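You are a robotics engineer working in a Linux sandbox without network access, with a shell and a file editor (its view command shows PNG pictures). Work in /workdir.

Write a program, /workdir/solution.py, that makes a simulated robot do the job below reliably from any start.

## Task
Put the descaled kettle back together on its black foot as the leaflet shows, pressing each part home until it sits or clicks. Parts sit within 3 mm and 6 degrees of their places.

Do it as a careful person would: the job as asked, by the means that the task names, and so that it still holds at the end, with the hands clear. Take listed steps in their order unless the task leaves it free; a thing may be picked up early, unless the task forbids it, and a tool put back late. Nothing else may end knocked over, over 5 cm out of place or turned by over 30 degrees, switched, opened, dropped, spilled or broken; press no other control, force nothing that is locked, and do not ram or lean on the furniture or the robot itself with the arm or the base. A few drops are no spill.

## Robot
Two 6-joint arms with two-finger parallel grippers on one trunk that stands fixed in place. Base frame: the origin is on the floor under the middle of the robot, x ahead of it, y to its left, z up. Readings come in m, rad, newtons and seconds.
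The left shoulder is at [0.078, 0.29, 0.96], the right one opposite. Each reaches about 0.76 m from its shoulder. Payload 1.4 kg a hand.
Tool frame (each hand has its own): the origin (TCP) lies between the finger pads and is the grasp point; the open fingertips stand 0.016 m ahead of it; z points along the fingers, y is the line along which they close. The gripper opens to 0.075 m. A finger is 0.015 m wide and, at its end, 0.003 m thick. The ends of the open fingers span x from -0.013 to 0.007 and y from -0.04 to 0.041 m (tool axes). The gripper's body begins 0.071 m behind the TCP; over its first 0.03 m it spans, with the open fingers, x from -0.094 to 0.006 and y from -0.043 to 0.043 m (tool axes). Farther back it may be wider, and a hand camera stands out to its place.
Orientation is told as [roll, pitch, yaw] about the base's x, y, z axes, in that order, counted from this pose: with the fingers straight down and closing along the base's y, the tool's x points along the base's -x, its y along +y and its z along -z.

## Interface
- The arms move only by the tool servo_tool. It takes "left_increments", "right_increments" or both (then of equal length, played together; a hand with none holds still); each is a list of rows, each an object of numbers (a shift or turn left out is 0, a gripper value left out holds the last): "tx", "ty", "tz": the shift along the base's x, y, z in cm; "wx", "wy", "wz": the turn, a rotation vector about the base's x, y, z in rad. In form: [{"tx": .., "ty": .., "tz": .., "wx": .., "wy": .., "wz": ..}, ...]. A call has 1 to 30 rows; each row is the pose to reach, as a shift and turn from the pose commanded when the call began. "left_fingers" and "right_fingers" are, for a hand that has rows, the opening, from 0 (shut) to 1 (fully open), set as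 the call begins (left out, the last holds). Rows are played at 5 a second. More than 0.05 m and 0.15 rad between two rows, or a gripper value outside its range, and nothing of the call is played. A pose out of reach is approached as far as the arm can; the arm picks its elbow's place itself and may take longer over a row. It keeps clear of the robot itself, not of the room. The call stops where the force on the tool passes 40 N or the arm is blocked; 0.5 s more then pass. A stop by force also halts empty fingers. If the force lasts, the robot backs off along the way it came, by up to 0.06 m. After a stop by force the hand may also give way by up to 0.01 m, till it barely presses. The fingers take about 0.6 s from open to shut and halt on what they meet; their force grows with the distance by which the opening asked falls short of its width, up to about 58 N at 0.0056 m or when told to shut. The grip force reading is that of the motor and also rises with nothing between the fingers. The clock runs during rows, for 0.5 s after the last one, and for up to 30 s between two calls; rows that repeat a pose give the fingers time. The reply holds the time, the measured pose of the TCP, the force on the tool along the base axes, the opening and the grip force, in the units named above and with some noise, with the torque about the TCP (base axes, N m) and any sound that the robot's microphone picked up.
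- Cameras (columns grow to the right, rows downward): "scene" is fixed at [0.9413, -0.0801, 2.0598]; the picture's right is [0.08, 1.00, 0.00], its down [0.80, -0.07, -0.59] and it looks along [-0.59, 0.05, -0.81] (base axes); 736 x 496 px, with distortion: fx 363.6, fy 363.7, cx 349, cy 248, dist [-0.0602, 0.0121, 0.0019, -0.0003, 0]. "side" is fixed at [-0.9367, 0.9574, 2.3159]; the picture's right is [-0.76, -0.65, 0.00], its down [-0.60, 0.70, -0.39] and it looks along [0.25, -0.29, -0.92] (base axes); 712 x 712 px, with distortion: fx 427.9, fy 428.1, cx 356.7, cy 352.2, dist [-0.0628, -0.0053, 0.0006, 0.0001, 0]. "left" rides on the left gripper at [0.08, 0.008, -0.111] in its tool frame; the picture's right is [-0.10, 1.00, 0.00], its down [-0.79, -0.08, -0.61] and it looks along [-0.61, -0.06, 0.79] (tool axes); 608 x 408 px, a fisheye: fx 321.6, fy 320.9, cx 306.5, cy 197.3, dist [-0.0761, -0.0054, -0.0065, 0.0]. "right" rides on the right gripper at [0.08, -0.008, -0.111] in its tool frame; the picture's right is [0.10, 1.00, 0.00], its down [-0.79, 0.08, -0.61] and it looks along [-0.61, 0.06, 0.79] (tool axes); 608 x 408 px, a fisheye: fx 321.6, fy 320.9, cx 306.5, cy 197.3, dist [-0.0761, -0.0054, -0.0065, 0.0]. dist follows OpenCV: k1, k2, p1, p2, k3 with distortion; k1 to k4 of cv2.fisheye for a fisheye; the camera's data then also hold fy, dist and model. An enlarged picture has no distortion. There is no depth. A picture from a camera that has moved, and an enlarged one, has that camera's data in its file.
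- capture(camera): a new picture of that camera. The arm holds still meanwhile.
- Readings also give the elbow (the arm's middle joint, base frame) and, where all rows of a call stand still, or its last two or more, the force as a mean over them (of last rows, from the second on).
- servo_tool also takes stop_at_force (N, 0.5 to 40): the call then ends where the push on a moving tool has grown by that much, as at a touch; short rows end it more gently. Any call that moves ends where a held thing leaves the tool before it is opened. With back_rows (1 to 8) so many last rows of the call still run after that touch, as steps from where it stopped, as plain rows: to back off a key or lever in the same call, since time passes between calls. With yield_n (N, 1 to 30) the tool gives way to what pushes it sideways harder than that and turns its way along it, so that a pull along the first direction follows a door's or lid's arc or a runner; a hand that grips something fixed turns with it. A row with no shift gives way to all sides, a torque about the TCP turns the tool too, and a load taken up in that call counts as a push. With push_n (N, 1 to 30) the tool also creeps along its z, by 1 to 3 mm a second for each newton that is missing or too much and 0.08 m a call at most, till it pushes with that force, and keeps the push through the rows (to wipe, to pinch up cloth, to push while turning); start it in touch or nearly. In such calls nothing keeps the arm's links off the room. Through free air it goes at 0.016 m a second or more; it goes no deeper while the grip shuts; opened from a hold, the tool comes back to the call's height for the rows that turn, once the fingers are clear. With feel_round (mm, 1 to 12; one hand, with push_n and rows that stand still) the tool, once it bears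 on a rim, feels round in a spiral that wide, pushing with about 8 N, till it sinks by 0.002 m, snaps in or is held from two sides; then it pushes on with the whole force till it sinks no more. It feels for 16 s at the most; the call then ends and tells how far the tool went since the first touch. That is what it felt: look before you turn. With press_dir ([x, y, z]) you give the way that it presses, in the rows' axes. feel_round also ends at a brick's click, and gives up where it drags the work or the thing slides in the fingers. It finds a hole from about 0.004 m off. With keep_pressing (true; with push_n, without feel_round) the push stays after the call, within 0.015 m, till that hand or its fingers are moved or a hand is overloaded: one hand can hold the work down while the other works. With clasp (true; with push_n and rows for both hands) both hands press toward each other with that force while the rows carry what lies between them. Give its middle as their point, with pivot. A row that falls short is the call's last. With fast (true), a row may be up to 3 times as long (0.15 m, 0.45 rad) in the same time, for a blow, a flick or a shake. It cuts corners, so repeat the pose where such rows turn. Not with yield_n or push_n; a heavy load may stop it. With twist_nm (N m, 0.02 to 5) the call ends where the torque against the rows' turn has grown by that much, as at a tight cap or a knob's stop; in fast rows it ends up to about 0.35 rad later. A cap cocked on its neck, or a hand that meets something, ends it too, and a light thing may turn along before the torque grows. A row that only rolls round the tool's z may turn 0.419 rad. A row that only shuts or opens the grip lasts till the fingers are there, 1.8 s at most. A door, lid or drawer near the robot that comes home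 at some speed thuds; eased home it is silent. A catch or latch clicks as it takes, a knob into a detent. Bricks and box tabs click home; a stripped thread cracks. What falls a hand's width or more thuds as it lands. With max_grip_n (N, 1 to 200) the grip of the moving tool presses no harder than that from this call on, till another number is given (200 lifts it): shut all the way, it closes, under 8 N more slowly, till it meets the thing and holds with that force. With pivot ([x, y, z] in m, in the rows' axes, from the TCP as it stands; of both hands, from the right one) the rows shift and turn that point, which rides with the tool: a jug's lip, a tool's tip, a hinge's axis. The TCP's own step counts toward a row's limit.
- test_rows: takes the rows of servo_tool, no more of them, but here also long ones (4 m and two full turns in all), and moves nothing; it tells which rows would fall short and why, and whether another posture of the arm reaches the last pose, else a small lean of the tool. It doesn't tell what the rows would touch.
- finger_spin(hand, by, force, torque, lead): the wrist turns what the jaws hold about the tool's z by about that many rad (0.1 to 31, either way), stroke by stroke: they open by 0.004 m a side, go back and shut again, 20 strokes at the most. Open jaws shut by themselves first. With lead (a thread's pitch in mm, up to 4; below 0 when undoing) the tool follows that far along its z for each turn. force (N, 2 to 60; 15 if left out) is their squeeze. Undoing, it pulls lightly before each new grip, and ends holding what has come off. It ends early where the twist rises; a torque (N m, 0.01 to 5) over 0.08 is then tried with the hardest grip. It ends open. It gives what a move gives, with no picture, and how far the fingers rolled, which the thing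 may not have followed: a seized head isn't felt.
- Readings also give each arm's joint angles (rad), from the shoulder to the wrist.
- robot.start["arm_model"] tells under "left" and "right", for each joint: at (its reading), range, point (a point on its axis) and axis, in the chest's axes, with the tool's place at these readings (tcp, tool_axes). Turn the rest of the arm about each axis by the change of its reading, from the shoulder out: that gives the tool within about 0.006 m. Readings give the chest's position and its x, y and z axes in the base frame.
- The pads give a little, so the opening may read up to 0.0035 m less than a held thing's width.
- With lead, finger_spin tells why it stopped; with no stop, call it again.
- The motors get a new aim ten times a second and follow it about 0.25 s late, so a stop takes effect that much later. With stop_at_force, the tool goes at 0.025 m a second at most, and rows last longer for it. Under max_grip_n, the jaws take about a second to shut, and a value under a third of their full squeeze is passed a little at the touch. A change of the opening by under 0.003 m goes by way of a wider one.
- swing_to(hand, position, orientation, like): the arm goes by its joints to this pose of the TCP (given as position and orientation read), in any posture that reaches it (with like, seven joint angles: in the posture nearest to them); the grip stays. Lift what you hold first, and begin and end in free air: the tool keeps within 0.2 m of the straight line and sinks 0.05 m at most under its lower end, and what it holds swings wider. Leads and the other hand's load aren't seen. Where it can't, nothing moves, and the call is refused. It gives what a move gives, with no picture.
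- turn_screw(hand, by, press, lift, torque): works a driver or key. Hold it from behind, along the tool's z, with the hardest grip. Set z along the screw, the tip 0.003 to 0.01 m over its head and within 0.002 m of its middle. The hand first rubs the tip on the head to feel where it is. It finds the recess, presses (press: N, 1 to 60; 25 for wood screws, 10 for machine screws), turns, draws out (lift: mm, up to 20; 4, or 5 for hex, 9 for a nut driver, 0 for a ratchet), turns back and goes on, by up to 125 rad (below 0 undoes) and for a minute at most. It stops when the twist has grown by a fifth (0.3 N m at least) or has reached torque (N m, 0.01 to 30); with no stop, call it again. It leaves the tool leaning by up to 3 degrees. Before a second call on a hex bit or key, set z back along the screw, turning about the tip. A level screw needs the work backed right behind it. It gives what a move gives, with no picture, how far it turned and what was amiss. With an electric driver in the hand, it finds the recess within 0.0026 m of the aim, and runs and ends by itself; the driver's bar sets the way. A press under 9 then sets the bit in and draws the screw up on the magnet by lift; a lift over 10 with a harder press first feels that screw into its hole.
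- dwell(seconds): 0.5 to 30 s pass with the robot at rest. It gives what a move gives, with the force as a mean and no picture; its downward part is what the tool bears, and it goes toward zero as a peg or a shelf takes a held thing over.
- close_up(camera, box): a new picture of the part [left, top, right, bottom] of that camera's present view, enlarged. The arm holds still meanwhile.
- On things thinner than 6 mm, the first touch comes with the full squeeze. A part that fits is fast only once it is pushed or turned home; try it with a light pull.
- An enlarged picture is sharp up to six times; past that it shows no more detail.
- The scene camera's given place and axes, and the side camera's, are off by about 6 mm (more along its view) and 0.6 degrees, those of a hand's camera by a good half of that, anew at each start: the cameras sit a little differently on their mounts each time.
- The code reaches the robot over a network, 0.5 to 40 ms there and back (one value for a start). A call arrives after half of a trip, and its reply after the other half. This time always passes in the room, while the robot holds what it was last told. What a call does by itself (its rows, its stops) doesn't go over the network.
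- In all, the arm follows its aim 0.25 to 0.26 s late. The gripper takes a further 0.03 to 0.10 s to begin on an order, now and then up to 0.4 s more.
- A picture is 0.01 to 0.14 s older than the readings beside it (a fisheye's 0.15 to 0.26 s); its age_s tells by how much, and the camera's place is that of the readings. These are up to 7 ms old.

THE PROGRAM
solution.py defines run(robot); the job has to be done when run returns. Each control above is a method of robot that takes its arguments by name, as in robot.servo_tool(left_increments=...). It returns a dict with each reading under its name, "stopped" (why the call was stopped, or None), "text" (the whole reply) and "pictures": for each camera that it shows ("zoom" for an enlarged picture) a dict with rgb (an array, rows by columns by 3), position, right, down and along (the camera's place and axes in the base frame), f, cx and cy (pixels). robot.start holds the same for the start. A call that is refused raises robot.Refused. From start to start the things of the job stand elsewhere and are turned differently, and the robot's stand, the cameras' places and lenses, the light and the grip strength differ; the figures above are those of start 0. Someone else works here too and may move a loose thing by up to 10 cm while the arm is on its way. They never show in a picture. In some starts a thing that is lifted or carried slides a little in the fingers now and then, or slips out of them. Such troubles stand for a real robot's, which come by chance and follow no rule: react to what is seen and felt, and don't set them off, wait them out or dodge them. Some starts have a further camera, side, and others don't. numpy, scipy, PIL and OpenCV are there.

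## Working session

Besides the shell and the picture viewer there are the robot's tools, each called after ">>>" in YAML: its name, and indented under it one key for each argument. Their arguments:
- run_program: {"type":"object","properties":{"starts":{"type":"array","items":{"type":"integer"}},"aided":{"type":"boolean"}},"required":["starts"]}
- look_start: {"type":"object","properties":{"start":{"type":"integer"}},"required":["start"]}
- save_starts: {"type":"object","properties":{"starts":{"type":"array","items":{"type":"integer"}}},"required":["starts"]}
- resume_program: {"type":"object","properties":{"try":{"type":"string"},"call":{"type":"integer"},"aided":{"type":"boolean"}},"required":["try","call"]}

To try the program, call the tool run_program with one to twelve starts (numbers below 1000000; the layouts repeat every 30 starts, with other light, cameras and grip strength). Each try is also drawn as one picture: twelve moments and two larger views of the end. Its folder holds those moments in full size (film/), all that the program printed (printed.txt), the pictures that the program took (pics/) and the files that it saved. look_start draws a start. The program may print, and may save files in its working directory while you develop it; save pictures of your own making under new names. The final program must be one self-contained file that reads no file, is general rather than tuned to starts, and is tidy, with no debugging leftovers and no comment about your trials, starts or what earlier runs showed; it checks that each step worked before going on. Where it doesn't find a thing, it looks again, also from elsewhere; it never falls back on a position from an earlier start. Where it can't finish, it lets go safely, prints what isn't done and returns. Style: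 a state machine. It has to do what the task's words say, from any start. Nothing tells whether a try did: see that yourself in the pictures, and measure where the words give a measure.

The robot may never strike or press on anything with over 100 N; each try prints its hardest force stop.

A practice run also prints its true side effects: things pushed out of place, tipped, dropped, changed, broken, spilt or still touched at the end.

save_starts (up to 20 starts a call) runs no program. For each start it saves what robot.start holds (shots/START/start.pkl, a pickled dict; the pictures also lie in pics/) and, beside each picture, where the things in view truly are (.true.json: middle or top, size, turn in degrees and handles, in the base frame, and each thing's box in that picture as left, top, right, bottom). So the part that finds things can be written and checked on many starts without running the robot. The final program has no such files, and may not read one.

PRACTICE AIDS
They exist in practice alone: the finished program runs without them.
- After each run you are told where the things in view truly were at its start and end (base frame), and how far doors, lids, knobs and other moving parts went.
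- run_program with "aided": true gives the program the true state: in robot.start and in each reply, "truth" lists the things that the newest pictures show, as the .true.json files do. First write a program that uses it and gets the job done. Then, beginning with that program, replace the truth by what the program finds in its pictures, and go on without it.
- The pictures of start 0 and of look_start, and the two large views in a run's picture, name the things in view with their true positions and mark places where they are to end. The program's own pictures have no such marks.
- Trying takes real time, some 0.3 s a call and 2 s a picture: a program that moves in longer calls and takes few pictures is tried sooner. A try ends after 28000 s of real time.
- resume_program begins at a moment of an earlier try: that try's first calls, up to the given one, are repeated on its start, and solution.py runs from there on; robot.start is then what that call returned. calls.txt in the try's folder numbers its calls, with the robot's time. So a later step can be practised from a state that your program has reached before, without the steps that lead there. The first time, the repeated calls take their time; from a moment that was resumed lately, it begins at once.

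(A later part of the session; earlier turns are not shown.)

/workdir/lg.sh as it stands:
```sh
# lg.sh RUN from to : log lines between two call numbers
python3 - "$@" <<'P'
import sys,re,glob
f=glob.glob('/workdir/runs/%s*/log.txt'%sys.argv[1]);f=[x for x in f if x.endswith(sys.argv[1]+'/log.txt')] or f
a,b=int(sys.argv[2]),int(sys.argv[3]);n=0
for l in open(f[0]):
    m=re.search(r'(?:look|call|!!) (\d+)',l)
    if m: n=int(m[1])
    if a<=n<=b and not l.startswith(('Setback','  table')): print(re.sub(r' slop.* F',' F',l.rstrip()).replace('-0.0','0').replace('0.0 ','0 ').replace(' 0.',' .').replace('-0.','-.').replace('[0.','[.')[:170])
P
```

>>> run_program:
  starts: [20,21,22,23,24,26,27]
  aided: true

```text
start 20: the program ran to its end; ended at 184 s after 76 calls; force stops 0; side effects: none; picture: runs/039_start20/film.png
truly, at the start (base frame, m): kettle foot middle [0.415, -0.007, 0.765], turned -41.0 degrees; control block middle [0.327, -0.454, 0.755], turned -161.0 degrees; heating plate middle [0.386, 0.185, 0.761], turned -65.0 degrees; seal ring middle [0.304, 0.421, 0.755], turned -137.0 degrees; limescale filter middle [0.326, -0.352, 0.752], turned -30.0 degrees; steam pipe middle [0.448, -0.232, 0.783], turned -88.0 degrees; water gauge middle [0.43, -0.293, 0.796], turned -88.0 degrees; thermostat middle [0.27, -0.114, 0.749], turned 3.0 degrees; thermostat middle [0.479, -0.134, 0.749], turned -21.0 degrees; steel jug middle [0.579, 0.253, 0.81], turned 6.0 degrees; kettle handle middle [0.507, -0.375, 0.761], turned 70.0 degrees; switch block middle [0.242, -0.368, 0.752], turned -38.0 degrees; pilot lens middle [0.438, -0.38, 0.757], turned 51.0 degrees; rocker cap middle [0.271, 0.114, 0.748], turned 148.0 degrees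; dished lid middle [0.476, -0.489, 0.761], turned 103.0 degrees; lid knob middle [0.437, -0.188, 0.756], turned -87.0 degrees
truly, at the end (base frame, m): kettle foot middle [0.415, -0.007, 0.765], turned -41.0 degrees; control block middle [0.327, -0.454, 0.755], turned -161.0 degrees; heating plate middle [0.386, 0.185, 0.761], turned -65.0 degrees; seal ring middle [0.304, 0.421, 0.755], turned -137.0 degrees; limescale filter middle [0.326, -0.352, 0.752], turned -30.0 degrees; steam pipe middle [0.448, -0.232, 0.783], turned -88.0 degrees; water gauge middle [0.43, -0.293, 0.796], turned -88.0 degrees; thermostat middle [0.27, -0.114, 0.749], turned 3.0 degrees; thermostat middle [0.479, -0.134, 0.749], turned -21.0 degrees; steel jug middle [0.579, 0.253, 0.81], turned 6.0 degrees; kettle handle middle [0.507, -0.375, 0.761], turned 70.0 degrees; switch block middle [0.354, -0.155, 0.752], turned -81.0 degrees; pilot lens middle [0.438, -0.38, 0.757], turned 51.0 degrees; rocker cap middle [0.271, 0.114, 0.748], turned 148.0 degrees; dished lid middle [0.476, -0.489, 0.761], turned 103.0 degrees; lid knob middle [0.437, -0.188, 0.756], turned -87.0 degrees
!! READY switch block l3.5[21/7 70/4] pinch [ 0.   0.  16.5] pad [ 0.  0. 11.]
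Not done: foot, control block, first thermostat, second thermostat, heating plate, seal ring, jug, steam pipe, limescale filter, water gauge, handle, switch block, rocker cap, pilot lens, lid, knob.

start 21: the program ran to its end; ended at 263 s after 117 calls; force stops 0; side effects: none; picture: runs/039_start21/film.png
truly, at the start (base frame, m): kettle foot middle [0.424, 0.095, 0.765], turned -25.0 degrees; control block middle [0.417, -0.307, 0.755], turned -96.0 degrees; heating plate middle [0.376, 0.301, 0.761], turned 27.0 degrees; seal ring middle [0.401, 0.511, 0.757], turned -71.0 degrees; limescale filter middle [0.281, 0.081, 0.744], turned 81.0 degrees; steam pipe middle [0.488, -0.115, 0.783], turned -90.0 degrees; water gauge middle [0.468, -0.175, 0.796], turned -90.0 degrees; thermostat middle [0.421, -0.423, 0.749], turned 95.0 degrees; thermostat middle [0.33, -0.405, 0.749], turned 82.0 degrees; steel jug middle [0.611, 0.304, 0.812], turned 160.0 degrees; kettle handle middle [0.663, -0.086, 0.753], turned -148.0 degrees; switch block middle [0.307, -0.072, 0.75], turned -16.0 degrees; pilot lens middle [0.362, -0.358, 0.749], turned -67.0 degrees; rocker cap middle [0.521, -0.358, 0.748], turned -34.0 degrees; dished lid middle [0.548, -0.27, 0.763], turned -90.0 degrees; lid knob middle [0.435, -0.031, 0.75], turned 75.0 degrees
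truly, at the end (base frame, m): kettle foot middle [0.424, 0.095, 0.765], turned -25.0 degrees; control block middle [0.415, -0.307, 0.755], turned -96.0 degrees; heating plate middle [0.376, 0.301, 0.761], turned 27.0 degrees; seal ring middle [0.401, 0.511, 0.757], turned -71.0 degrees; limescale filter middle [0.281, 0.081, 0.744], turned 81.0 degrees; steam pipe middle [0.485, -0.115, 0.783], turned -89.0 degrees; water gauge middle [0.465, -0.175, 0.796], turned -89.0 degrees; thermostat middle [0.421, -0.423, 0.749], turned 95.0 degrees; thermostat middle [0.33, -0.405, 0.749], turned 82.0 degrees; steel jug middle [0.611, 0.304, 0.812], turned 160.0 degrees; kettle handle middle [0.415, 0.216, 0.753], turned -79.0 degrees; switch block middle [0.307, -0.072, 0.75], turned -16.0 degrees; pilot lens middle [0.362, -0.358, 0.749], turned -67.0 degrees; rocker cap middle [0.521, -0.358, 0.748], turned -34.0 degrees; dished lid middle [0.546, -0.269, 0.763], turned -89.0 degrees; lid knob middle [0.435, -0.031, 0.75], turned 75.0 degrees
!! READY handle r4.2[51/7 38/4] pinch [ 0.  0. 35.] pad [0.  0.  9.5]
Not done: foot, control block, first thermostat, second thermostat, heating plate, seal ring, jug, steam pipe, limescale filter, water gauge, handle, switch block, rocker cap, pilot lens, lid, knob.

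start 22: the program ran to its end; ended at 355 s after 142 calls; force stops 0; side effects: none; picture: runs/039_start22/film.png
truly, at the start (base frame, m): kettle foot middle [0.536, 0.118, 0.765], turned -33.0 degrees; control block middle [0.362, -0.345, 0.755], turned 151.0 degrees; heating plate middle [0.357, 0.314, 0.761], turned -6.0 degrees; seal ring middle [0.399, 0.451, 0.757], turned 155.0 degrees; limescale filter middle [0.393, -0.084, 0.747], turned 31.0 degrees; steam pipe middle [0.488, -0.115, 0.783], turned -90.0 degrees; water gauge middle [0.468, -0.175, 0.796], turned -90.0 degrees; thermostat middle [0.342, -0.167, 0.757], turned -21.0 degrees; thermostat middle [0.274, -0.192, 0.749], turned 106.0 degrees; steel jug middle [0.591, 0.387, 0.81], turned 77.0 degrees; kettle handle middle [0.48, -0.058, 0.758], turned 157.0 degrees; switch block middle [0.375, 0.008, 0.75], turned -25.0 degrees; pilot lens middle [0.363, 0.157, 0.749], turned -21.0 degrees; rocker cap middle [0.263, -0.077, 0.748], turned -66.0 degrees; dished lid middle [0.56, -0.303, 0.763], turned -144.0 degrees; lid knob middle [0.275, -0.297, 0.75], turned -164.0 degrees
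truly, at the end (base frame, m): kettle foot middle [0.536, 0.118, 0.765], turned -33.0 degrees; control block middle [0.362, -0.345, 0.755], turned 151.0 degrees; heating plate middle [0.357, 0.314, 0.761], turned -6.0 degrees; seal ring middle [0.399, 0.451, 0.757], turned 155.0 degrees; limescale filter middle [0.393, -0.084, 0.747], turned 31.0 degrees; steam pipe middle [0.488, -0.115, 0.783], turned -90.0 degrees; water gauge middle [0.468, -0.175, 0.796], turned -90.0 degrees; thermostat middle [0.342, -0.167, 0.757], turned -21.0 degrees; thermostat middle [0.274, -0.192, 0.749], turned 106.0 degrees; steel jug middle [0.591, 0.387, 0.81], turned 77.0 degrees; kettle handle middle [0.48, -0.058, 0.758], turned 157.0 degrees; switch block middle [0.457, 0.25, 0.75], turned 60.0 degrees; pilot lens middle [0.363, 0.157, 0.749], turned -21.0 degrees; rocker cap middle [0.315, 0.218, 0.748], turned -119.0 degrees; dished lid middle [0.56, -0.303, 0.763], turned -144.0 degrees; lid knob middle [0.275, -0.297, 0.75], turned -164.0 degrees
!! 58 the rocker cap lies otherwise than was thought < take take _check_place
!! 107 the rocker cap is not where it was thought to be < take take
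!! READY rocker cap l1.7[11/7 10/4] pinch [ 0.   0.  14.3] pad [ 0.  0. 11.]
Not done: foot, control block, first thermostat, second thermostat, heating plate, seal ring, jug, steam pipe, limescale filter, water gauge, handle, switch block, rocker cap, pilot lens, lid, knob.

start 23: the program ran to its end; ended at 359 s after 178 calls; force stops 0; side effects: none; picture: runs/039_start23/film.png
truly, at the start (base frame, m): kettle foot middle [0.614, 0.003, 0.765], turned 90.0 degrees; control block middle [0.41, -0.464, 0.753], turned 51.0 degrees; heating plate middle [0.772, 0.145, 0.753], turned -62.0 degrees; seal ring middle [0.394, 0.368, 0.757], turned -162.0 degrees; limescale filter middle [0.641, -0.495, 0.744], turned -126.0 degrees; steam pipe middle [0.536, -0.213, 0.783], turned -81.0 degrees; water gauge middle [0.518, -0.275, 0.796], turned -91.0 degrees; thermostat middle [0.413, -0.155, 0.749], turned 38.0 degrees; thermostat middle [0.325, -0.15, 0.749], turned -153.0 degrees; steel jug middle [0.594, 0.397, 0.81], turned -53.0 degrees; kettle handle middle [0.521, -0.239, 0.759], turned -155.0 degrees; switch block middle [0.366, -0.07, 0.75], turned 1.0 degrees; pilot lens middle [0.444, -0.389, 0.757], turned 159.0 degrees; rocker cap middle [0.38, 0.127, 0.748], turned -61.0 degrees; dished lid middle [0.598, -0.37, 0.763], turned -90.0 degrees; lid knob middle [0.432, -0.011, 0.75], turned -44.0 degrees
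truly, at the end (base frame, m): kettle foot middle [0.614, 0.003, 0.765], turned 90.0 degrees; control block middle [0.41, -0.464, 0.753], turned 51.0 degrees; heating plate middle [0.71, 0.157, 0.753], turned -59.0 degrees; seal ring middle [0.394, 0.368, 0.757], turned -162.0 degrees; limescale filter middle [0.509, -0.128, 0.744], turned -80.0 degrees; steam pipe middle [0.536, -0.213, 0.783], turned -81.0 degrees; water gauge middle [0.518, -0.275, 0.796], turned -91.0 degrees; thermostat middle [0.413, -0.155, 0.749], turned 38.0 degrees; thermostat middle [0.325, -0.15, 0.749], turned -153.0 degrees; steel jug middle [0.594, 0.397, 0.81], turned -53.0 degrees; kettle handle middle [0.521, -0.239, 0.759], turned -155.0 degrees; switch block middle [0.366, -0.07, 0.75], turned 1.0 degrees; pilot lens middle [0.444, -0.389, 0.757], turned 160.0 degrees; rocker cap middle [0.38, 0.127, 0.748], turned -61.0 degrees; dished lid middle [0.552, -0.369, 0.763], turned -103.0 degrees; lid knob middle [0.432, -0.011, 0.75], turned -44.0 degrees
!! READY heating plate l1.8[52/7 52/4] pinch [ 0.  0. 18.] pad [-1.  0.  7.]
!! READY limescale filter r3.3[4/7 63/4] pinch [ 0.  0. 45.] pad [ 2.5  0.  12. ]
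Not done: foot, control block, first thermostat, second thermostat, heating plate, seal ring, jug, steam pipe, limescale filter, water gauge, handle, switch block, rocker cap, pilot lens, lid, knob.

start 24: the program ran to its end; ended at 425 s after 244 calls; force stops 0; side effects: none; picture: runs/039_start24/film.png
truly, at the start (base frame, m): kettle foot middle [0.463, 0.076, 0.765], turned 150.0 degrees; control block middle [0.403, -0.465, 0.747], turned 124.0 degrees; heating plate middle [0.395, 0.349, 0.761], turned -90.0 degrees; seal ring middle [0.4, 0.479, 0.757], turned 15.0 degrees; limescale filter middle [0.443, -0.117, 0.749], turned -77.0 degrees; steam pipe middle [0.538, -0.165, 0.783], turned -90.0 degrees; water gauge middle [0.518, -0.225, 0.796], turned -90.0 degrees; thermostat middle [0.552, -0.133, 0.757], turned 108.0 degrees; thermostat middle [0.428, -0.06, 0.749], turned -170.0 degrees; steel jug middle [0.688, 0.443, 0.808], turned 48.0 degrees; kettle handle middle [0.706, 0.093, 0.753], turned 35.0 degrees; switch block middle [0.608, 0.157, 0.75], turned 142.0 degrees; pilot lens middle [0.556, -0.455, 0.749], turned 55.0 degrees; rocker cap middle [0.515, -0.473, 0.748], turned 69.0 degrees; dished lid middle [0.598, -0.32, 0.763], turned -90.0 degrees; lid knob middle [0.346, -0.217, 0.756], turned 99.0 degrees
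truly, at the end (base frame, m): kettle foot middle [0.463, 0.076, 0.765], turned 150.0 degrees; control block middle [0.403, -0.465, 0.747], turned 124.0 degrees; heating plate middle [0.395, 0.349, 0.761], turned -90.0 degrees; seal ring middle [0.4, 0.479, 0.757], turned 15.0 degrees; limescale filter middle [0.443, -0.117, 0.749], turned -77.0 degrees; steam pipe middle [0.538, -0.165, 0.783], turned -90.0 degrees; water gauge middle [0.518, -0.225, 0.796], turned -90.0 degrees; thermostat middle [0.552, -0.133, 0.757], turned 108.0 degrees; thermostat middle [0.428, -0.06, 0.749], turned -170.0 degrees; steel jug middle [0.688, 0.443, 0.808], turned 48.0 degrees; kettle handle middle [0.475, 0.215, 0.753], turned -59.0 degrees; switch block middle [0.608, 0.157, 0.75], turned 142.0 degrees; pilot lens middle [0.556, -0.455, 0.749], turned 55.0 degrees; rocker cap middle [0.515, -0.473, 0.748], turned 69.0 degrees; dished lid middle [0.598, -0.32, 0.763], turned -90.0 degrees; lid knob middle [0.346, -0.217, 0.756], turned 99.0 degrees
!! READY handle r5.0[51/7 38/4] pinch [ 0.  0. 35.] pad [ 0.  0. 11.]
Not done: foot, control block, first thermostat, second thermostat, heating plate, seal ring, jug, steam pipe, limescale filter, water gauge, handle, switch block, rocker cap, pilot lens, lid, knob.

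start 26: the program ran to its end; ended at 701 s after 234 calls; force stops 0; side effects: none; picture: runs/039_start26/film.png
truly, at the start (base frame, m): kettle foot middle [0.352, 0.025, 0.765], turned -114.0 degrees; control block middle [0.271, -0.542, 0.747], turned -165.0 degrees; heating plate middle [0.487, 0.387, 0.761], turned 116.0 degrees; seal ring middle [0.333, 0.427, 0.757], turned -73.0 degrees; limescale filter middle [0.232, -0.452, 0.744], turned 87.0 degrees; steam pipe middle [0.438, -0.215, 0.783], turned -90.0 degrees; water gauge middle [0.418, -0.275, 0.796], turned -90.0 degrees; thermostat middle [0.425, -0.112, 0.749], turned 55.0 degrees; thermostat middle [0.217, -0.287, 0.749], turned 78.0 degrees; steel jug middle [0.609, 0.197, 0.808], turned 155.0 degrees; kettle handle middle [0.625, -0.217, 0.764], turned -175.0 degrees; switch block middle [0.379, -0.395, 0.758], turned 59.0 degrees; pilot lens middle [0.278, -0.111, 0.749], turned -31.0 degrees; rocker cap middle [0.513, -0.281, 0.756], turned -177.0 degrees; dished lid middle [0.513, -0.417, 0.763], turned -40.0 degrees; lid knob middle [0.309, -0.188, 0.758], turned -178.0 degrees
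truly, at the end (base frame, m): kettle foot middle [0.352, 0.025, 0.765], turned -114.0 degrees; control block middle [0.271, -0.542, 0.747], turned -165.0 degrees; heating plate middle [0.487, 0.387, 0.761], turned 116.0 degrees; seal ring middle [0.333, 0.427, 0.757], turned -73.0 degrees; limescale filter middle [0.232, -0.452, 0.744], turned 87.0 degrees; steam pipe middle [0.438, -0.215, 0.783], turned -90.0 degrees; water gauge middle [0.418, -0.275, 0.796], turned -90.0 degrees; thermostat middle [0.425, -0.112, 0.749], turned 55.0 degrees; thermostat middle [0.215, -0.284, 0.749], turned 79.0 degrees; steel jug middle [0.609, 0.197, 0.808], turned 155.0 degrees; kettle handle middle [0.625, -0.217, 0.764], turned -175.0 degrees; switch block middle [0.379, -0.395, 0.758], turned 59.0 degrees; pilot lens middle [0.278, -0.111, 0.749], turned -31.0 degrees; rocker cap middle [0.513, -0.281, 0.756], turned -177.0 degrees; dished lid middle [0.513, -0.417, 0.763], turned -40.0 degrees; lid knob middle [0.309, -0.188, 0.758], turned -178.0 degrees
!! 68 the second thermostat is not where it was thought to be < take take
!! 89 the second thermostat is not where it was thought to be < take take
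!! 109 the second thermostat is not where it was thought to be < take take
!! 131 the second thermostat is not where it was thought to be < take take
!! 152 the second thermostat is not where it was thought to be < take take
!! 172 the second thermostat is not where it was thought to be < take take
!! 192 the second thermostat is not where it was thought to be < take take
!! 214 the second thermostat is not where it was thought to be < take take
TIME

start 27: the program ran to its end; ended at 230 s after 97 calls; force stops 0; side effects: none; picture: runs/039_start27/film.png
truly, at the start (base frame, m): kettle foot middle [0.346, 0.082, 0.765], turned -90.0 degrees; control block middle [0.355, -0.422, 0.752], turned -2.0 degrees; heating plate middle [0.523, 0.072, 0.753], turned -156.0 degrees; seal ring middle [0.363, 0.468, 0.756], turned 59.0 degrees; limescale filter middle [0.242, 0.126, 0.744], turned -141.0 degrees; steam pipe middle [0.438, -0.165, 0.783], turned -90.0 degrees; water gauge middle [0.418, -0.225, 0.796], turned -90.0 degrees; thermostat middle [0.407, -0.443, 0.749], turned 144.0 degrees; thermostat middle [0.282, -0.055, 0.749], turned -28.0 degrees; steel jug middle [0.581, 0.423, 0.81], turned 69.0 degrees; kettle handle middle [0.416, -0.106, 0.758], turned 133.0 degrees; switch block middle [0.529, -0.1, 0.75], turned 119.0 degrees; pilot lens middle [0.474, -0.127, 0.749], turned 21.0 degrees; rocker cap middle [0.236, -0.194, 0.751], turned -152.0 degrees; dished lid middle [0.498, -0.32, 0.763], turned -90.0 degrees; lid knob middle [0.505, -0.224, 0.758], turned 127.0 degrees
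truly, at the end (base frame, m): kettle foot middle [0.409, 0.092, 0.765], turned -88.0 degrees; control block middle [0.355, -0.422, 0.752], turned -2.0 degrees; heating plate middle [0.523, 0.072, 0.753], turned -156.0 degrees; seal ring middle [0.363, 0.468, 0.756], turned 59.0 degrees; limescale filter middle [0.242, 0.126, 0.744], turned -141.0 degrees; steam pipe middle [0.438, -0.165, 0.783], turned -90.0 degrees; water gauge middle [0.418, -0.225, 0.796], turned -90.0 degrees; thermostat middle [0.407, -0.443, 0.749], turned 144.0 degrees; thermostat middle [0.282, -0.055, 0.749], turned -28.0 degrees; steel jug middle [0.581, 0.423, 0.81], turned 69.0 degrees; kettle handle middle [0.416, -0.106, 0.758], turned 133.0 degrees; switch block middle [0.529, -0.1, 0.75], turned 119.0 degrees; pilot lens middle [0.474, -0.127, 0.749], turned 21.0 degrees; rocker cap middle [0.267, 0.022, 0.748], turned -101.0 degrees; dished lid middle [0.498, -0.32, 0.763], turned -90.0 degrees; lid knob middle [0.505, -0.224, 0.758], turned 127.0 degrees
!! 67 the rocker cap has slid in the fingers < set_down set_down _check_hold
!! 83 the rocker cap lies otherwise than was thought < take take _check_place
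!! 87 the foot is not where it was thought to be < choose check_table check_table
!! READY rocker cap l2.0[18/7 27/4] pinch [ 0.   0.  14.3] pad [ 0.  0. 11.]
Not done: foot, control block, first thermostat, second thermostat, heating plate, seal ring, jug, steam pipe, limescale filter, water gauge, handle, switch block, rocker cap, pilot lens, lid, knob.
```

```bash
cd /workdir && sh lg.sh 039_start26 50 95 | cut -c1-220; wc -l src/*.py
```

```text
  search second thermostat 15 .00 False call 56
['second thermostat']
== CHOOSE second thermostat  call 56  t 100 cpu 45 MB 306
second thermostat r1.8[27/7 44/7] pinch [. . 4.] pad [ .  . 11.] from [ .22 -.3   .76] to [ .27 02  .75] rise 22 call 58
  look 61 g0/3 .88 .86 .67 .92 free d [.1 .2 0] [-.1 .1 0] F 2.1
  look 64 g0/2 .95 free d [-.2 .2 .0] [.1 -.1 .0] F 1.2
  grip 17.6 force 31
!! 68 the second thermostat is not where it was thought to be < take take
== RECOVER second thermostat  call 68  t 170 cpu 67 MB 354
  look 73 g0/2 .73 .33 .00 .00 free d [0 0 .0] [0 0 .0] F 1.4
  look 73 g0/2 .39 free d [.4 -.8 -.1] [.2 .1 .0] F 1.4
  look 73 g0/6 .39 free d [.4 -.8 -.1] [.2 .1 .0] F 1.4
  look 73 g0/10 .39 free d [.4 -.8 -.1] [.2 .1 .0] F 1.4
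  look 77 g0/2 .77 .00 .70 .02 free d [0 0 .0] [0 0 .0] F -2.2
  look 77 g0/2 .62 free d [.2 -1.0 0] [-.6 -.1 -.1] F -2.2
  look 77 g0/6 .62 free d [.2 -1.0 0] [-.6 -.1 -.1] F -2.2
  look 77 g0/10 .62 free d [.2 -1.0 0] [-.6 -.1 -.1] F -2.2
== CHOOSE second thermostat  call 77  t 196 cpu 71 MB 354
second thermostat r2.2[26/7 44/7] pinch [. . 4.] pad [ .  . 11.] from [ .22 -.3   .76] to [ .27 02  .75] rise 22 call 79
  look 81 g0/3 .68 .86 .00 .85 free d [-.1 .4 .1] [0 .2 0] F 1.3
  look 84 g0/2 .87 free d [-.2 .1 0] [.2 -.3 .0] F 1.6
  grip 17.6 force 32
!! 89 the second thermostat is not where it was thought to be < take take
== RECOVER second thermostat  call 89  t 236 cpu 94 MB 354
  look 94 g0/2 .75 .30 .00 .00 free d [0 0 .0] [0 0 .0] F 1.8
  look 94 g0/2 .37 free d [.6 .4 0] [.1 .1 .0] F 1.8
  look 94 g0/6 .37 free d [.6 .4 0] [.1 .1 .0] F 1.8
  look 94 g0/10 .37 free d [.6 .4 0] [.1 .1 .0] F 1.8
   208 src/a_base.py
    54 src/b_camera.py
   229 src/c_shape.py
    55 src/d_paint.py
   307 src/e_fit.py
   324 src/f_parts.py
   319 src/g_arm.py
   323 src/h_bench.py
   251 src/i_survey.py
   121 src/j_room.py
   288 src/k_plan.py
   182 src/l_eyes.py
   579 src/m_skills.py
   170 src/n_seek.py
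   187 src/o_job.py
     4 src/x_run.py
   145 src/y_dev.py
  3746 total
```

```bash
cd /workdir && cat src/n_seek.py src/o_job.py
```

```text
# ------------------------------------------------------ looking for lost parts

class Search:
    """Looks for parts that are not where they were: close by, then over the whole table, then from many sides."""

    def __init__(self, survey):
        self.survey, self.bench = survey, survey.bench

    def _scan_from(self, arm, postures, lost=None):
        """A scan from the first of some postures that the arm can get to."""
        bench = self.bench
        room = Room(bench, arm)
        for q in postures:
            corners = room.clearance(q, ROUGH_HAND, 0.03) > 0.02 and route_to(bench, arm, q, WIDEST)
            if corners:
                arm.sweep(corners)
                arm.set_fingers(WIDEST)
                look = Look(bench, [arm])
                look.fit(bench.fixtures, [])
                if lost:
                    self._try_nearby(look, lost)
                return [Scan(bench, still(look.pictures[0], arm.hand))]
        return []

    def _try_nearby(self, look, part):
        """See whether a lost part, with all that sits on it, has only been pushed along or tipped over."""
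        bench, before = self.bench, part.local
        group = sorted([each for each in bench.parts if part in each.line()], key=lambda each: -each.shape.radius)
        part.known, part.covariance = True, into(before, doubt((4, 4, 1), (2, 2, 8)))
        look.fit(group, [part])
        look.consider(look.shoves(part, group[:2], 0.1))
        if not (part.seated or part.entered):
            look.consider(look.tumbles(part))
        part.known = look.verdict(group[0]) > Survey.SURE
        if not part.known:
            part.local = before

    def _seen_on_seat(self, arm, part):
        """Whether a hand sees a part in its seat, or askew on the seat's rim."""
        bench, other, hosts = self.bench, self.bench.other(arm), part.host.line()
        part.hang(part.host, part.goal)
        park(bench, other)
        if not take_vantage(bench, other, [other.tool.T], part, part.T):
            return False
        look = Look(bench, [arm], np.vstack([around(part, 0.025), around(part.host, 0.01)]))
        look.fit(hosts, [bench.foot], look.realignments(hosts, []))
        part.covariance = doubt((1, 1, 3), 2)
        look.fit([part] + hosts, [part])
        tilts = [np.zeros(3)] + [way * tilt * DEG for tilt in (8, 18) for way in spokes(np.arange(6) * math.pi / 3)]
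        poses = [turned(shifted(part.goal, EZ * share * part.kind.entry), tilt) for share in (0, 0.5, 1) for tilt in tilts]
        look.consider({part: (local, doubt(3, 6))} for local in look.scout(part, [part], poses, np.array([EX, EY])))
        return look.verdict(part) > (Survey.LIKELY if part.entered else Survey.SURE)

    def _try_seat(self, part):
        """See whether the part that is due has come down on its own place."""
        bench, before, known = self.bench, part.T, part.known
        if part is not bench.due or part.host not in bench.known:
            return False
        part.known = True
        if any(self._seen_on_seat(arm, part) for arm in bench.arms):
            return True
        part.hang(None, before)
        part.known = known
        return False

    def glance(self, part):
        """Scans, from up to two sides, of where a part was thought to be, by the nearer free hand."""
        bench, scans = self.bench, []
        place = np.r_[part.middle[:2], TABLE_TOP]
        arm = min(bench.arms,
                  key=lambda arm: norm(place - arm.chain.points[0]) + 0.3 * norm(place - arm.tool.T[:3, 3]) + bool(arm.held))
        park(bench, bench.other(arm))
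        part.hang(None)
        part.known, poses = False, []
        for distance, elevation, azimuth in itertools.product((0.27, 0.33, 0.39), (65, 50, 78), np.arange(0, 360, 20) * DEG):
            eye = place - rot(EZ * azimuth) @ rot(EY * elevation * DEG) @ EX * distance
            turn = rot(EZ * azimuth) @ rot(EY * (elevation - 62) * DEG) @ FINGERS_DOWN
            poses.append(pose(turn, eye) @ pose(None, -arm.camera.local[:3, 3]))
        joints, margins = arm.solve(np.array(poses))
        high_enough = np.array(poses)[:, 2, 3] > TABLE_TOP + self.tallest_lost + 0.04
        joints = joints[(margins > 0.1) & high_enough]
        for roll in (-0.8, 0.8):
            if not part.known:
                scans += self._scan_from(arm, sorted(joints, key=lambda q: abs(q[5] - roll) + 10 * arm.pose_at(q)[2, 3]), part)
        return scans

    @property
    def tallest_lost(self):
        lost = [part for part in self.bench.parts if part not in self.bench.known]
        return max([part.shape.skin[:, 2].max() + (part.T[2, 3] - TABLE_TOP) * part.seated for part in lost], default=0.0)

    def overview(self):
        """A scan from the fixed camera, which also shows what else has been moved."""
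        bench = self.bench
        for arm in bench.arms:
            park(bench, arm)
        picture = self.survey.overview()
        for part in [part for part in bench.known if not part.parent]:
            if colour_score(picture, part, bench.fixtures)[1] > 0.7 and verdict([picture], part, bench.fixtures) < 0.1:
                part.known = False
        return [Scan(bench, picture)]

    def check_table(self):
        """Make sure that the fixed camera still shows each loose part as it did before, where no arm hides it."""
        bench, picture = self.bench, self.survey.overview(0.5)
        picture.shade = SHADE
        centres, radii = map(np.concatenate, zip(*[arm.balls(arm.q, ROUGH_HAND) for arm in bench.arms]))
        for part in bench.lying:
            apart = np.linalg.norm(np.cross(centres - part.middle, unit(picture.eye - part.middle)), axis=1) - radii
            if not part.seated and apart.min() > part.shape.radius and colour_score(picture, part, bench.fixtures)[1] > 0.85:
                (place, before), now = part.last_sight, verdict([picture], part, bench.fixtures)
                part.last_sight = part.middle, now
                if now < 0.5 * (before if norm(place - part.middle) < 4 * MM else min(before, 0.5)) - 0.08:
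                    raise Lost(part)

    def check_heading(self, part):
        """Have the fixed camera tell which way a nearly round part faces, as a hand's view may miss what shows it."""
        if len(part.kind.twins) > 1:
            for arm in self.bench.arms:
                park(self.bench, arm)
            settle_twins([self.survey.overview(0.8)], part, self.bench.fixtures)

    def tours(self):
        scans = []
        for arm in [arm for arm in self.bench.arms if not arm.held]:
            for x, y, z, *angles in Survey.TOUR:
                lowest = max(z, TABLE_TOP + self.tallest_lost + 0.05)
                scans += self._scan_from(arm, [arm.posture(x, y, lowest + more, *angles) for more in (0, 0.04, 0.08)])
            park(self.bench, arm)
        return scans

    def _find_kettle(self, scans):
        """Look for the foot with all that sits on it."""
        bench, foot, pictures = self.bench, self.bench.foot, [scan.picture for scan in scans]
        group = [part for part in bench.parts if foot in part.line()]
        mark = max(group, key=lambda part: part.shape.radius)
        raised, best = inv(foot.T) @ mark.T, (Survey.LIKELY, foot.local, False)
        rest = shifted(mark.kind.rests[0], EZ * raised[2, 3])
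        for _, T in [found for scan in scans for found in scan.find(mark.kind, [rest], 4)]:
            T = T @ inv(raised)
            foot.local, foot.covariance = upright(*T[:2, 3], bench.ground(T[:3, 3]), heading(T)), doubt((8, 8, 1), (1, 1, 8))
            fit(pictures, group, bench.fixtures + group, [foot], (8, 5, 3, 2, 1))
            best = max(best, (verdict(pictures, mark, bench.fixtures + group), foot.local, True), key=lambda result: result[0])
        _, foot.local, foot.known = best

    def _gather(self, scans, needed):
        if scans and not self.bench.foot.known and self.bench.foot.seated:
            self._find_kettle(scans)
        if scans and (self.bench.foot.known or not self.bench.foot.seated):
            self.survey.gather(scans, needed, 4, every_rest=True)

    def run(self, part):
        """Look for a part, beginning where it was last thought to be, if anywhere."""
        if part.host and norm((part.middle - part.goal[:3, 3])[:2]) < 0.07 and self._try_seat(part):
            return
        scans = self.glance(part) if part.known else []
        if not part.known:
            self._gather(scans, Survey.SURE)
        if not part.known:
            scans += self.overview()
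            self._gather(scans[-1:], Survey.LIKELY)
        if not part.known:
            scans = self.tours() + scans
            self._gather(scans, Survey.LIKELY)
        if not (part.known or self._try_seat(part)):
            raise Missing(f"the {part.name} is nowhere to be seen")
        if not part.parent:
            self.check_heading(part)


# --------------------------------------------------------------------- job

class State(Enum):
    SURVEY = auto()
    CHOOSE = auto()
    TAKE = auto()
    SET_DOWN = auto()
    PUT_IN = auto()
    PRESS = auto()
    MEND = auto()
    NUDGE = auto()
    RECOVER = auto()
    SEEK = auto()
    INSPECT = auto()
    FINISH = auto()
    END = auto()


class Job:
    """The state machine. Each state is the method of its name, and returns the next one."""

    # How many setbacks, and how many moves in all, one step of the leaflet may take.
    MOST_SETBACKS, MOST_MOVES = 14, 36
    # How far from its seat a part may be in height, sideways and in degrees.
    HOME = (2.5 * MM, 2.5 * MM, 5)
    OUTER = "foot jug gauge handle switch cap lens lid knob".split()

    def __init__(self, robot):
        # A fit or a plan that has nothing to go by fails with one of the last three.
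        self.troubles = (Setback, robot.Refused, ValueError, IndexError, cv2.error)
        self.bench = Bench(robot)
        self.surveyor = Survey(self.bench)
        self.setbacks, self.moves, self.mended = Counter(), Counter(), Counter()
        self.handling = self.watch = self.trouble = self.lost = None
        self.final = self.surveyed = self.inspected = False

    def run(self, state=State.SURVEY):
        while state is not State.END:
            try:
                state = getattr(self, state.name.lower())()
            except self.troubles as trouble:
                print(f"Setback: {trouble}.")
                self.trouble = trouble
                if state in (State.TAKE, State.SET_DOWN, State.PUT_IN):
                    self.handling.part.spurned += [self.handling.hold] * (3 if isinstance(trouble, Awkward) else 1)
                self.setbacks[self.bench.due] += 5 if isinstance(trouble, Missing) else 1
                state = State.RECOVER if self.setbacks[self.bench.due] < self.MOST_SETBACKS else State.FINISH

    def survey(self):
        self.surveyor.run()
        self.surveyed = True
        return State.CHOOSE

    def choose(self):
        bench, due = self.bench, self.bench.due
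        if bench.open_catches() > 0 and not any(arm.held for arm in bench.arms):
            return State.MEND
        self.mended.clear()
        bench.catches_given_up = max(0, bench.catches_given_up + min(bench.open_catches(due if due and due.entered else None), 0))
        if due is None:
            return State.FINISH if self.inspected else State.INSPECT
        self.moves[due] += 1
        if self.moves[due] > self.MOST_MOVES:
            return State.FINISH
        if not (due.known and bench.foot.known):
            return State.SEEK
        if bench.site is None:
            bench.site = choose_site(bench)
        if due.entered and not bench.holder(due):
            self.watch = None
            return State.PRESS
        if not any(arm.held for arm in bench.arms):
            Search(self.surveyor).check_table()
        part, plan = next_move(bench, due)
        if not plan.move and bench.holder(part):
            raise Lost(part)
        if not plan.move:
            return State.NUDGE
        self.handling, self.final = Handling(bench, part, plan.move), plan.final
        return State.TAKE

    def take(self):
        if not self.handling.arm.held:
            self.handling.take()
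        return State.PUT_IN if self.final and self.bench.due.host else State.SET_DOWN

    def set_down(self):
        self.handling.set_down()
        if self.final:
            Search(self.surveyor).check_heading(self.bench.foot)
            shift, turn = gap(self.bench.site, self.bench.foot.T)
            self.bench.foot.seated = norm(shift) < 7 * MM and norm(turn) < 4 * DEG
        return State.CHOOSE

    def put_in(self):
        self.handling.bring()
        self.handling.put_in()
        self.watch = self.handling.watch
        return State.PRESS

    def press(self):
        bench, part = self.bench, self.bench.due
        part.hang(part.host)
        Pressing(bench, part, self.watch).run()
        if not part.within(*self.HOME):
            raise Setback(f"the {part.name} does not go home")
        part.seated = True
        return State.CHOOSE

    def mend(self):
        """Press the parts whose catch may have given way, one after the other, beginning under the last one put in."""
        bench = self.bench
        seated = [part for part in bench.parts[::-1] if part.seated]
        suspects = [part for part in seated[0].line()[1:] + seated if part.kind.catch and not bench.buried(part)]
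        suspect = min(suspects, key=lambda part: self.mended[part], default=None)
        if suspect and self.mended[suspect] < 2:
            self.mended[suspect] += 1
            Pressing(bench, suspect).run(2 * self.mended[suspect])
        else:
            bench.catches_given_up += bench.open_catches()
        return State.CHOOSE

    def nudge(self):
        self.lost = self.bench.due
        Nudging(self.bench, self.lost).run()
        return State.SEEK

    def recover(self):
        bench = self.bench
        if not self.surveyed:
            return State.SURVEY
        if isinstance(self.trouble, Lost):
            self.lost = self.trouble.part
        if isinstance(self.trouble, Crowded):
            bench.elbow_room += 0.012
        for arm in bench.arms:
            if arm.held:
                arm.set_fingers(0.0)
            if arm.held and arm.width < EMPTY:
                self.lost, arm.held = arm.held, None
                self.lost.hang(None, shifted(self.lost.T, -EZ * bench.lift_of(self.lost.shape, self.lost.T)))
        for arm in bench.arms:
            if not arm.held:
                park(bench, arm)
        return State.SEEK if self.lost else State.CHOOSE

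    def seek(self):
        bench = self.bench
        part, self.lost = self.lost or (bench.due if bench.foot.known else bench.foot), None
        if bench.holder(part):
            unload(bench, bench.holder(part))
        Search(self.surveyor).run(part)
        return State.CHOOSE

    def inspect(self):
        """Look at the finished kettle from two sides; what does not sit any more is due again."""
        bench = self.bench
        self.inspected = True
        outer = [part for part in bench.parts if part.kind.name in self.OUTER]
        for arm, sights in zip(bench.arms, ("switch", "gauge")):
            park(bench, bench.other(arm))
            part = next(part for part in outer if part.kind.name == sights)
            take_vantage(bench, bench.other(arm), [bench.other(arm).tool.T], part, part.T)
            look = Look(bench, [arm], bench.kettle_at(bench.site))
            for part in outer:
                part.covariance = part.covariance + doubt(1, 1)
            look.fit(outer, outer)
            for part in outer[1:]:
                if colour_score(look.pictures[0], part, bench.screens)[1] > 0.4:
                    part.seated &= look.verdict(part) > Look.SEEN and part.within(*self.HOME)
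        return State.CHOOSE

    def finish(self):
        bench = self.bench
        for arm in sorted(bench.arms * 2, key=lambda arm: bool(arm.held)):
            try:
                if arm.held:
                    unload(bench, arm)
                park(bench, arm)
            except self.troubles as trouble:
                print(f"Setback: {trouble}.")
        left = [part.name for part in bench.parts if not part.seated]
        left += ["a catch that does not click"] * (bench.open_catches() + bench.catches_given_up > 0)
        print(f"Not done: {', '.join(left)}." if left else "The kettle is together.")
        return State.END
```

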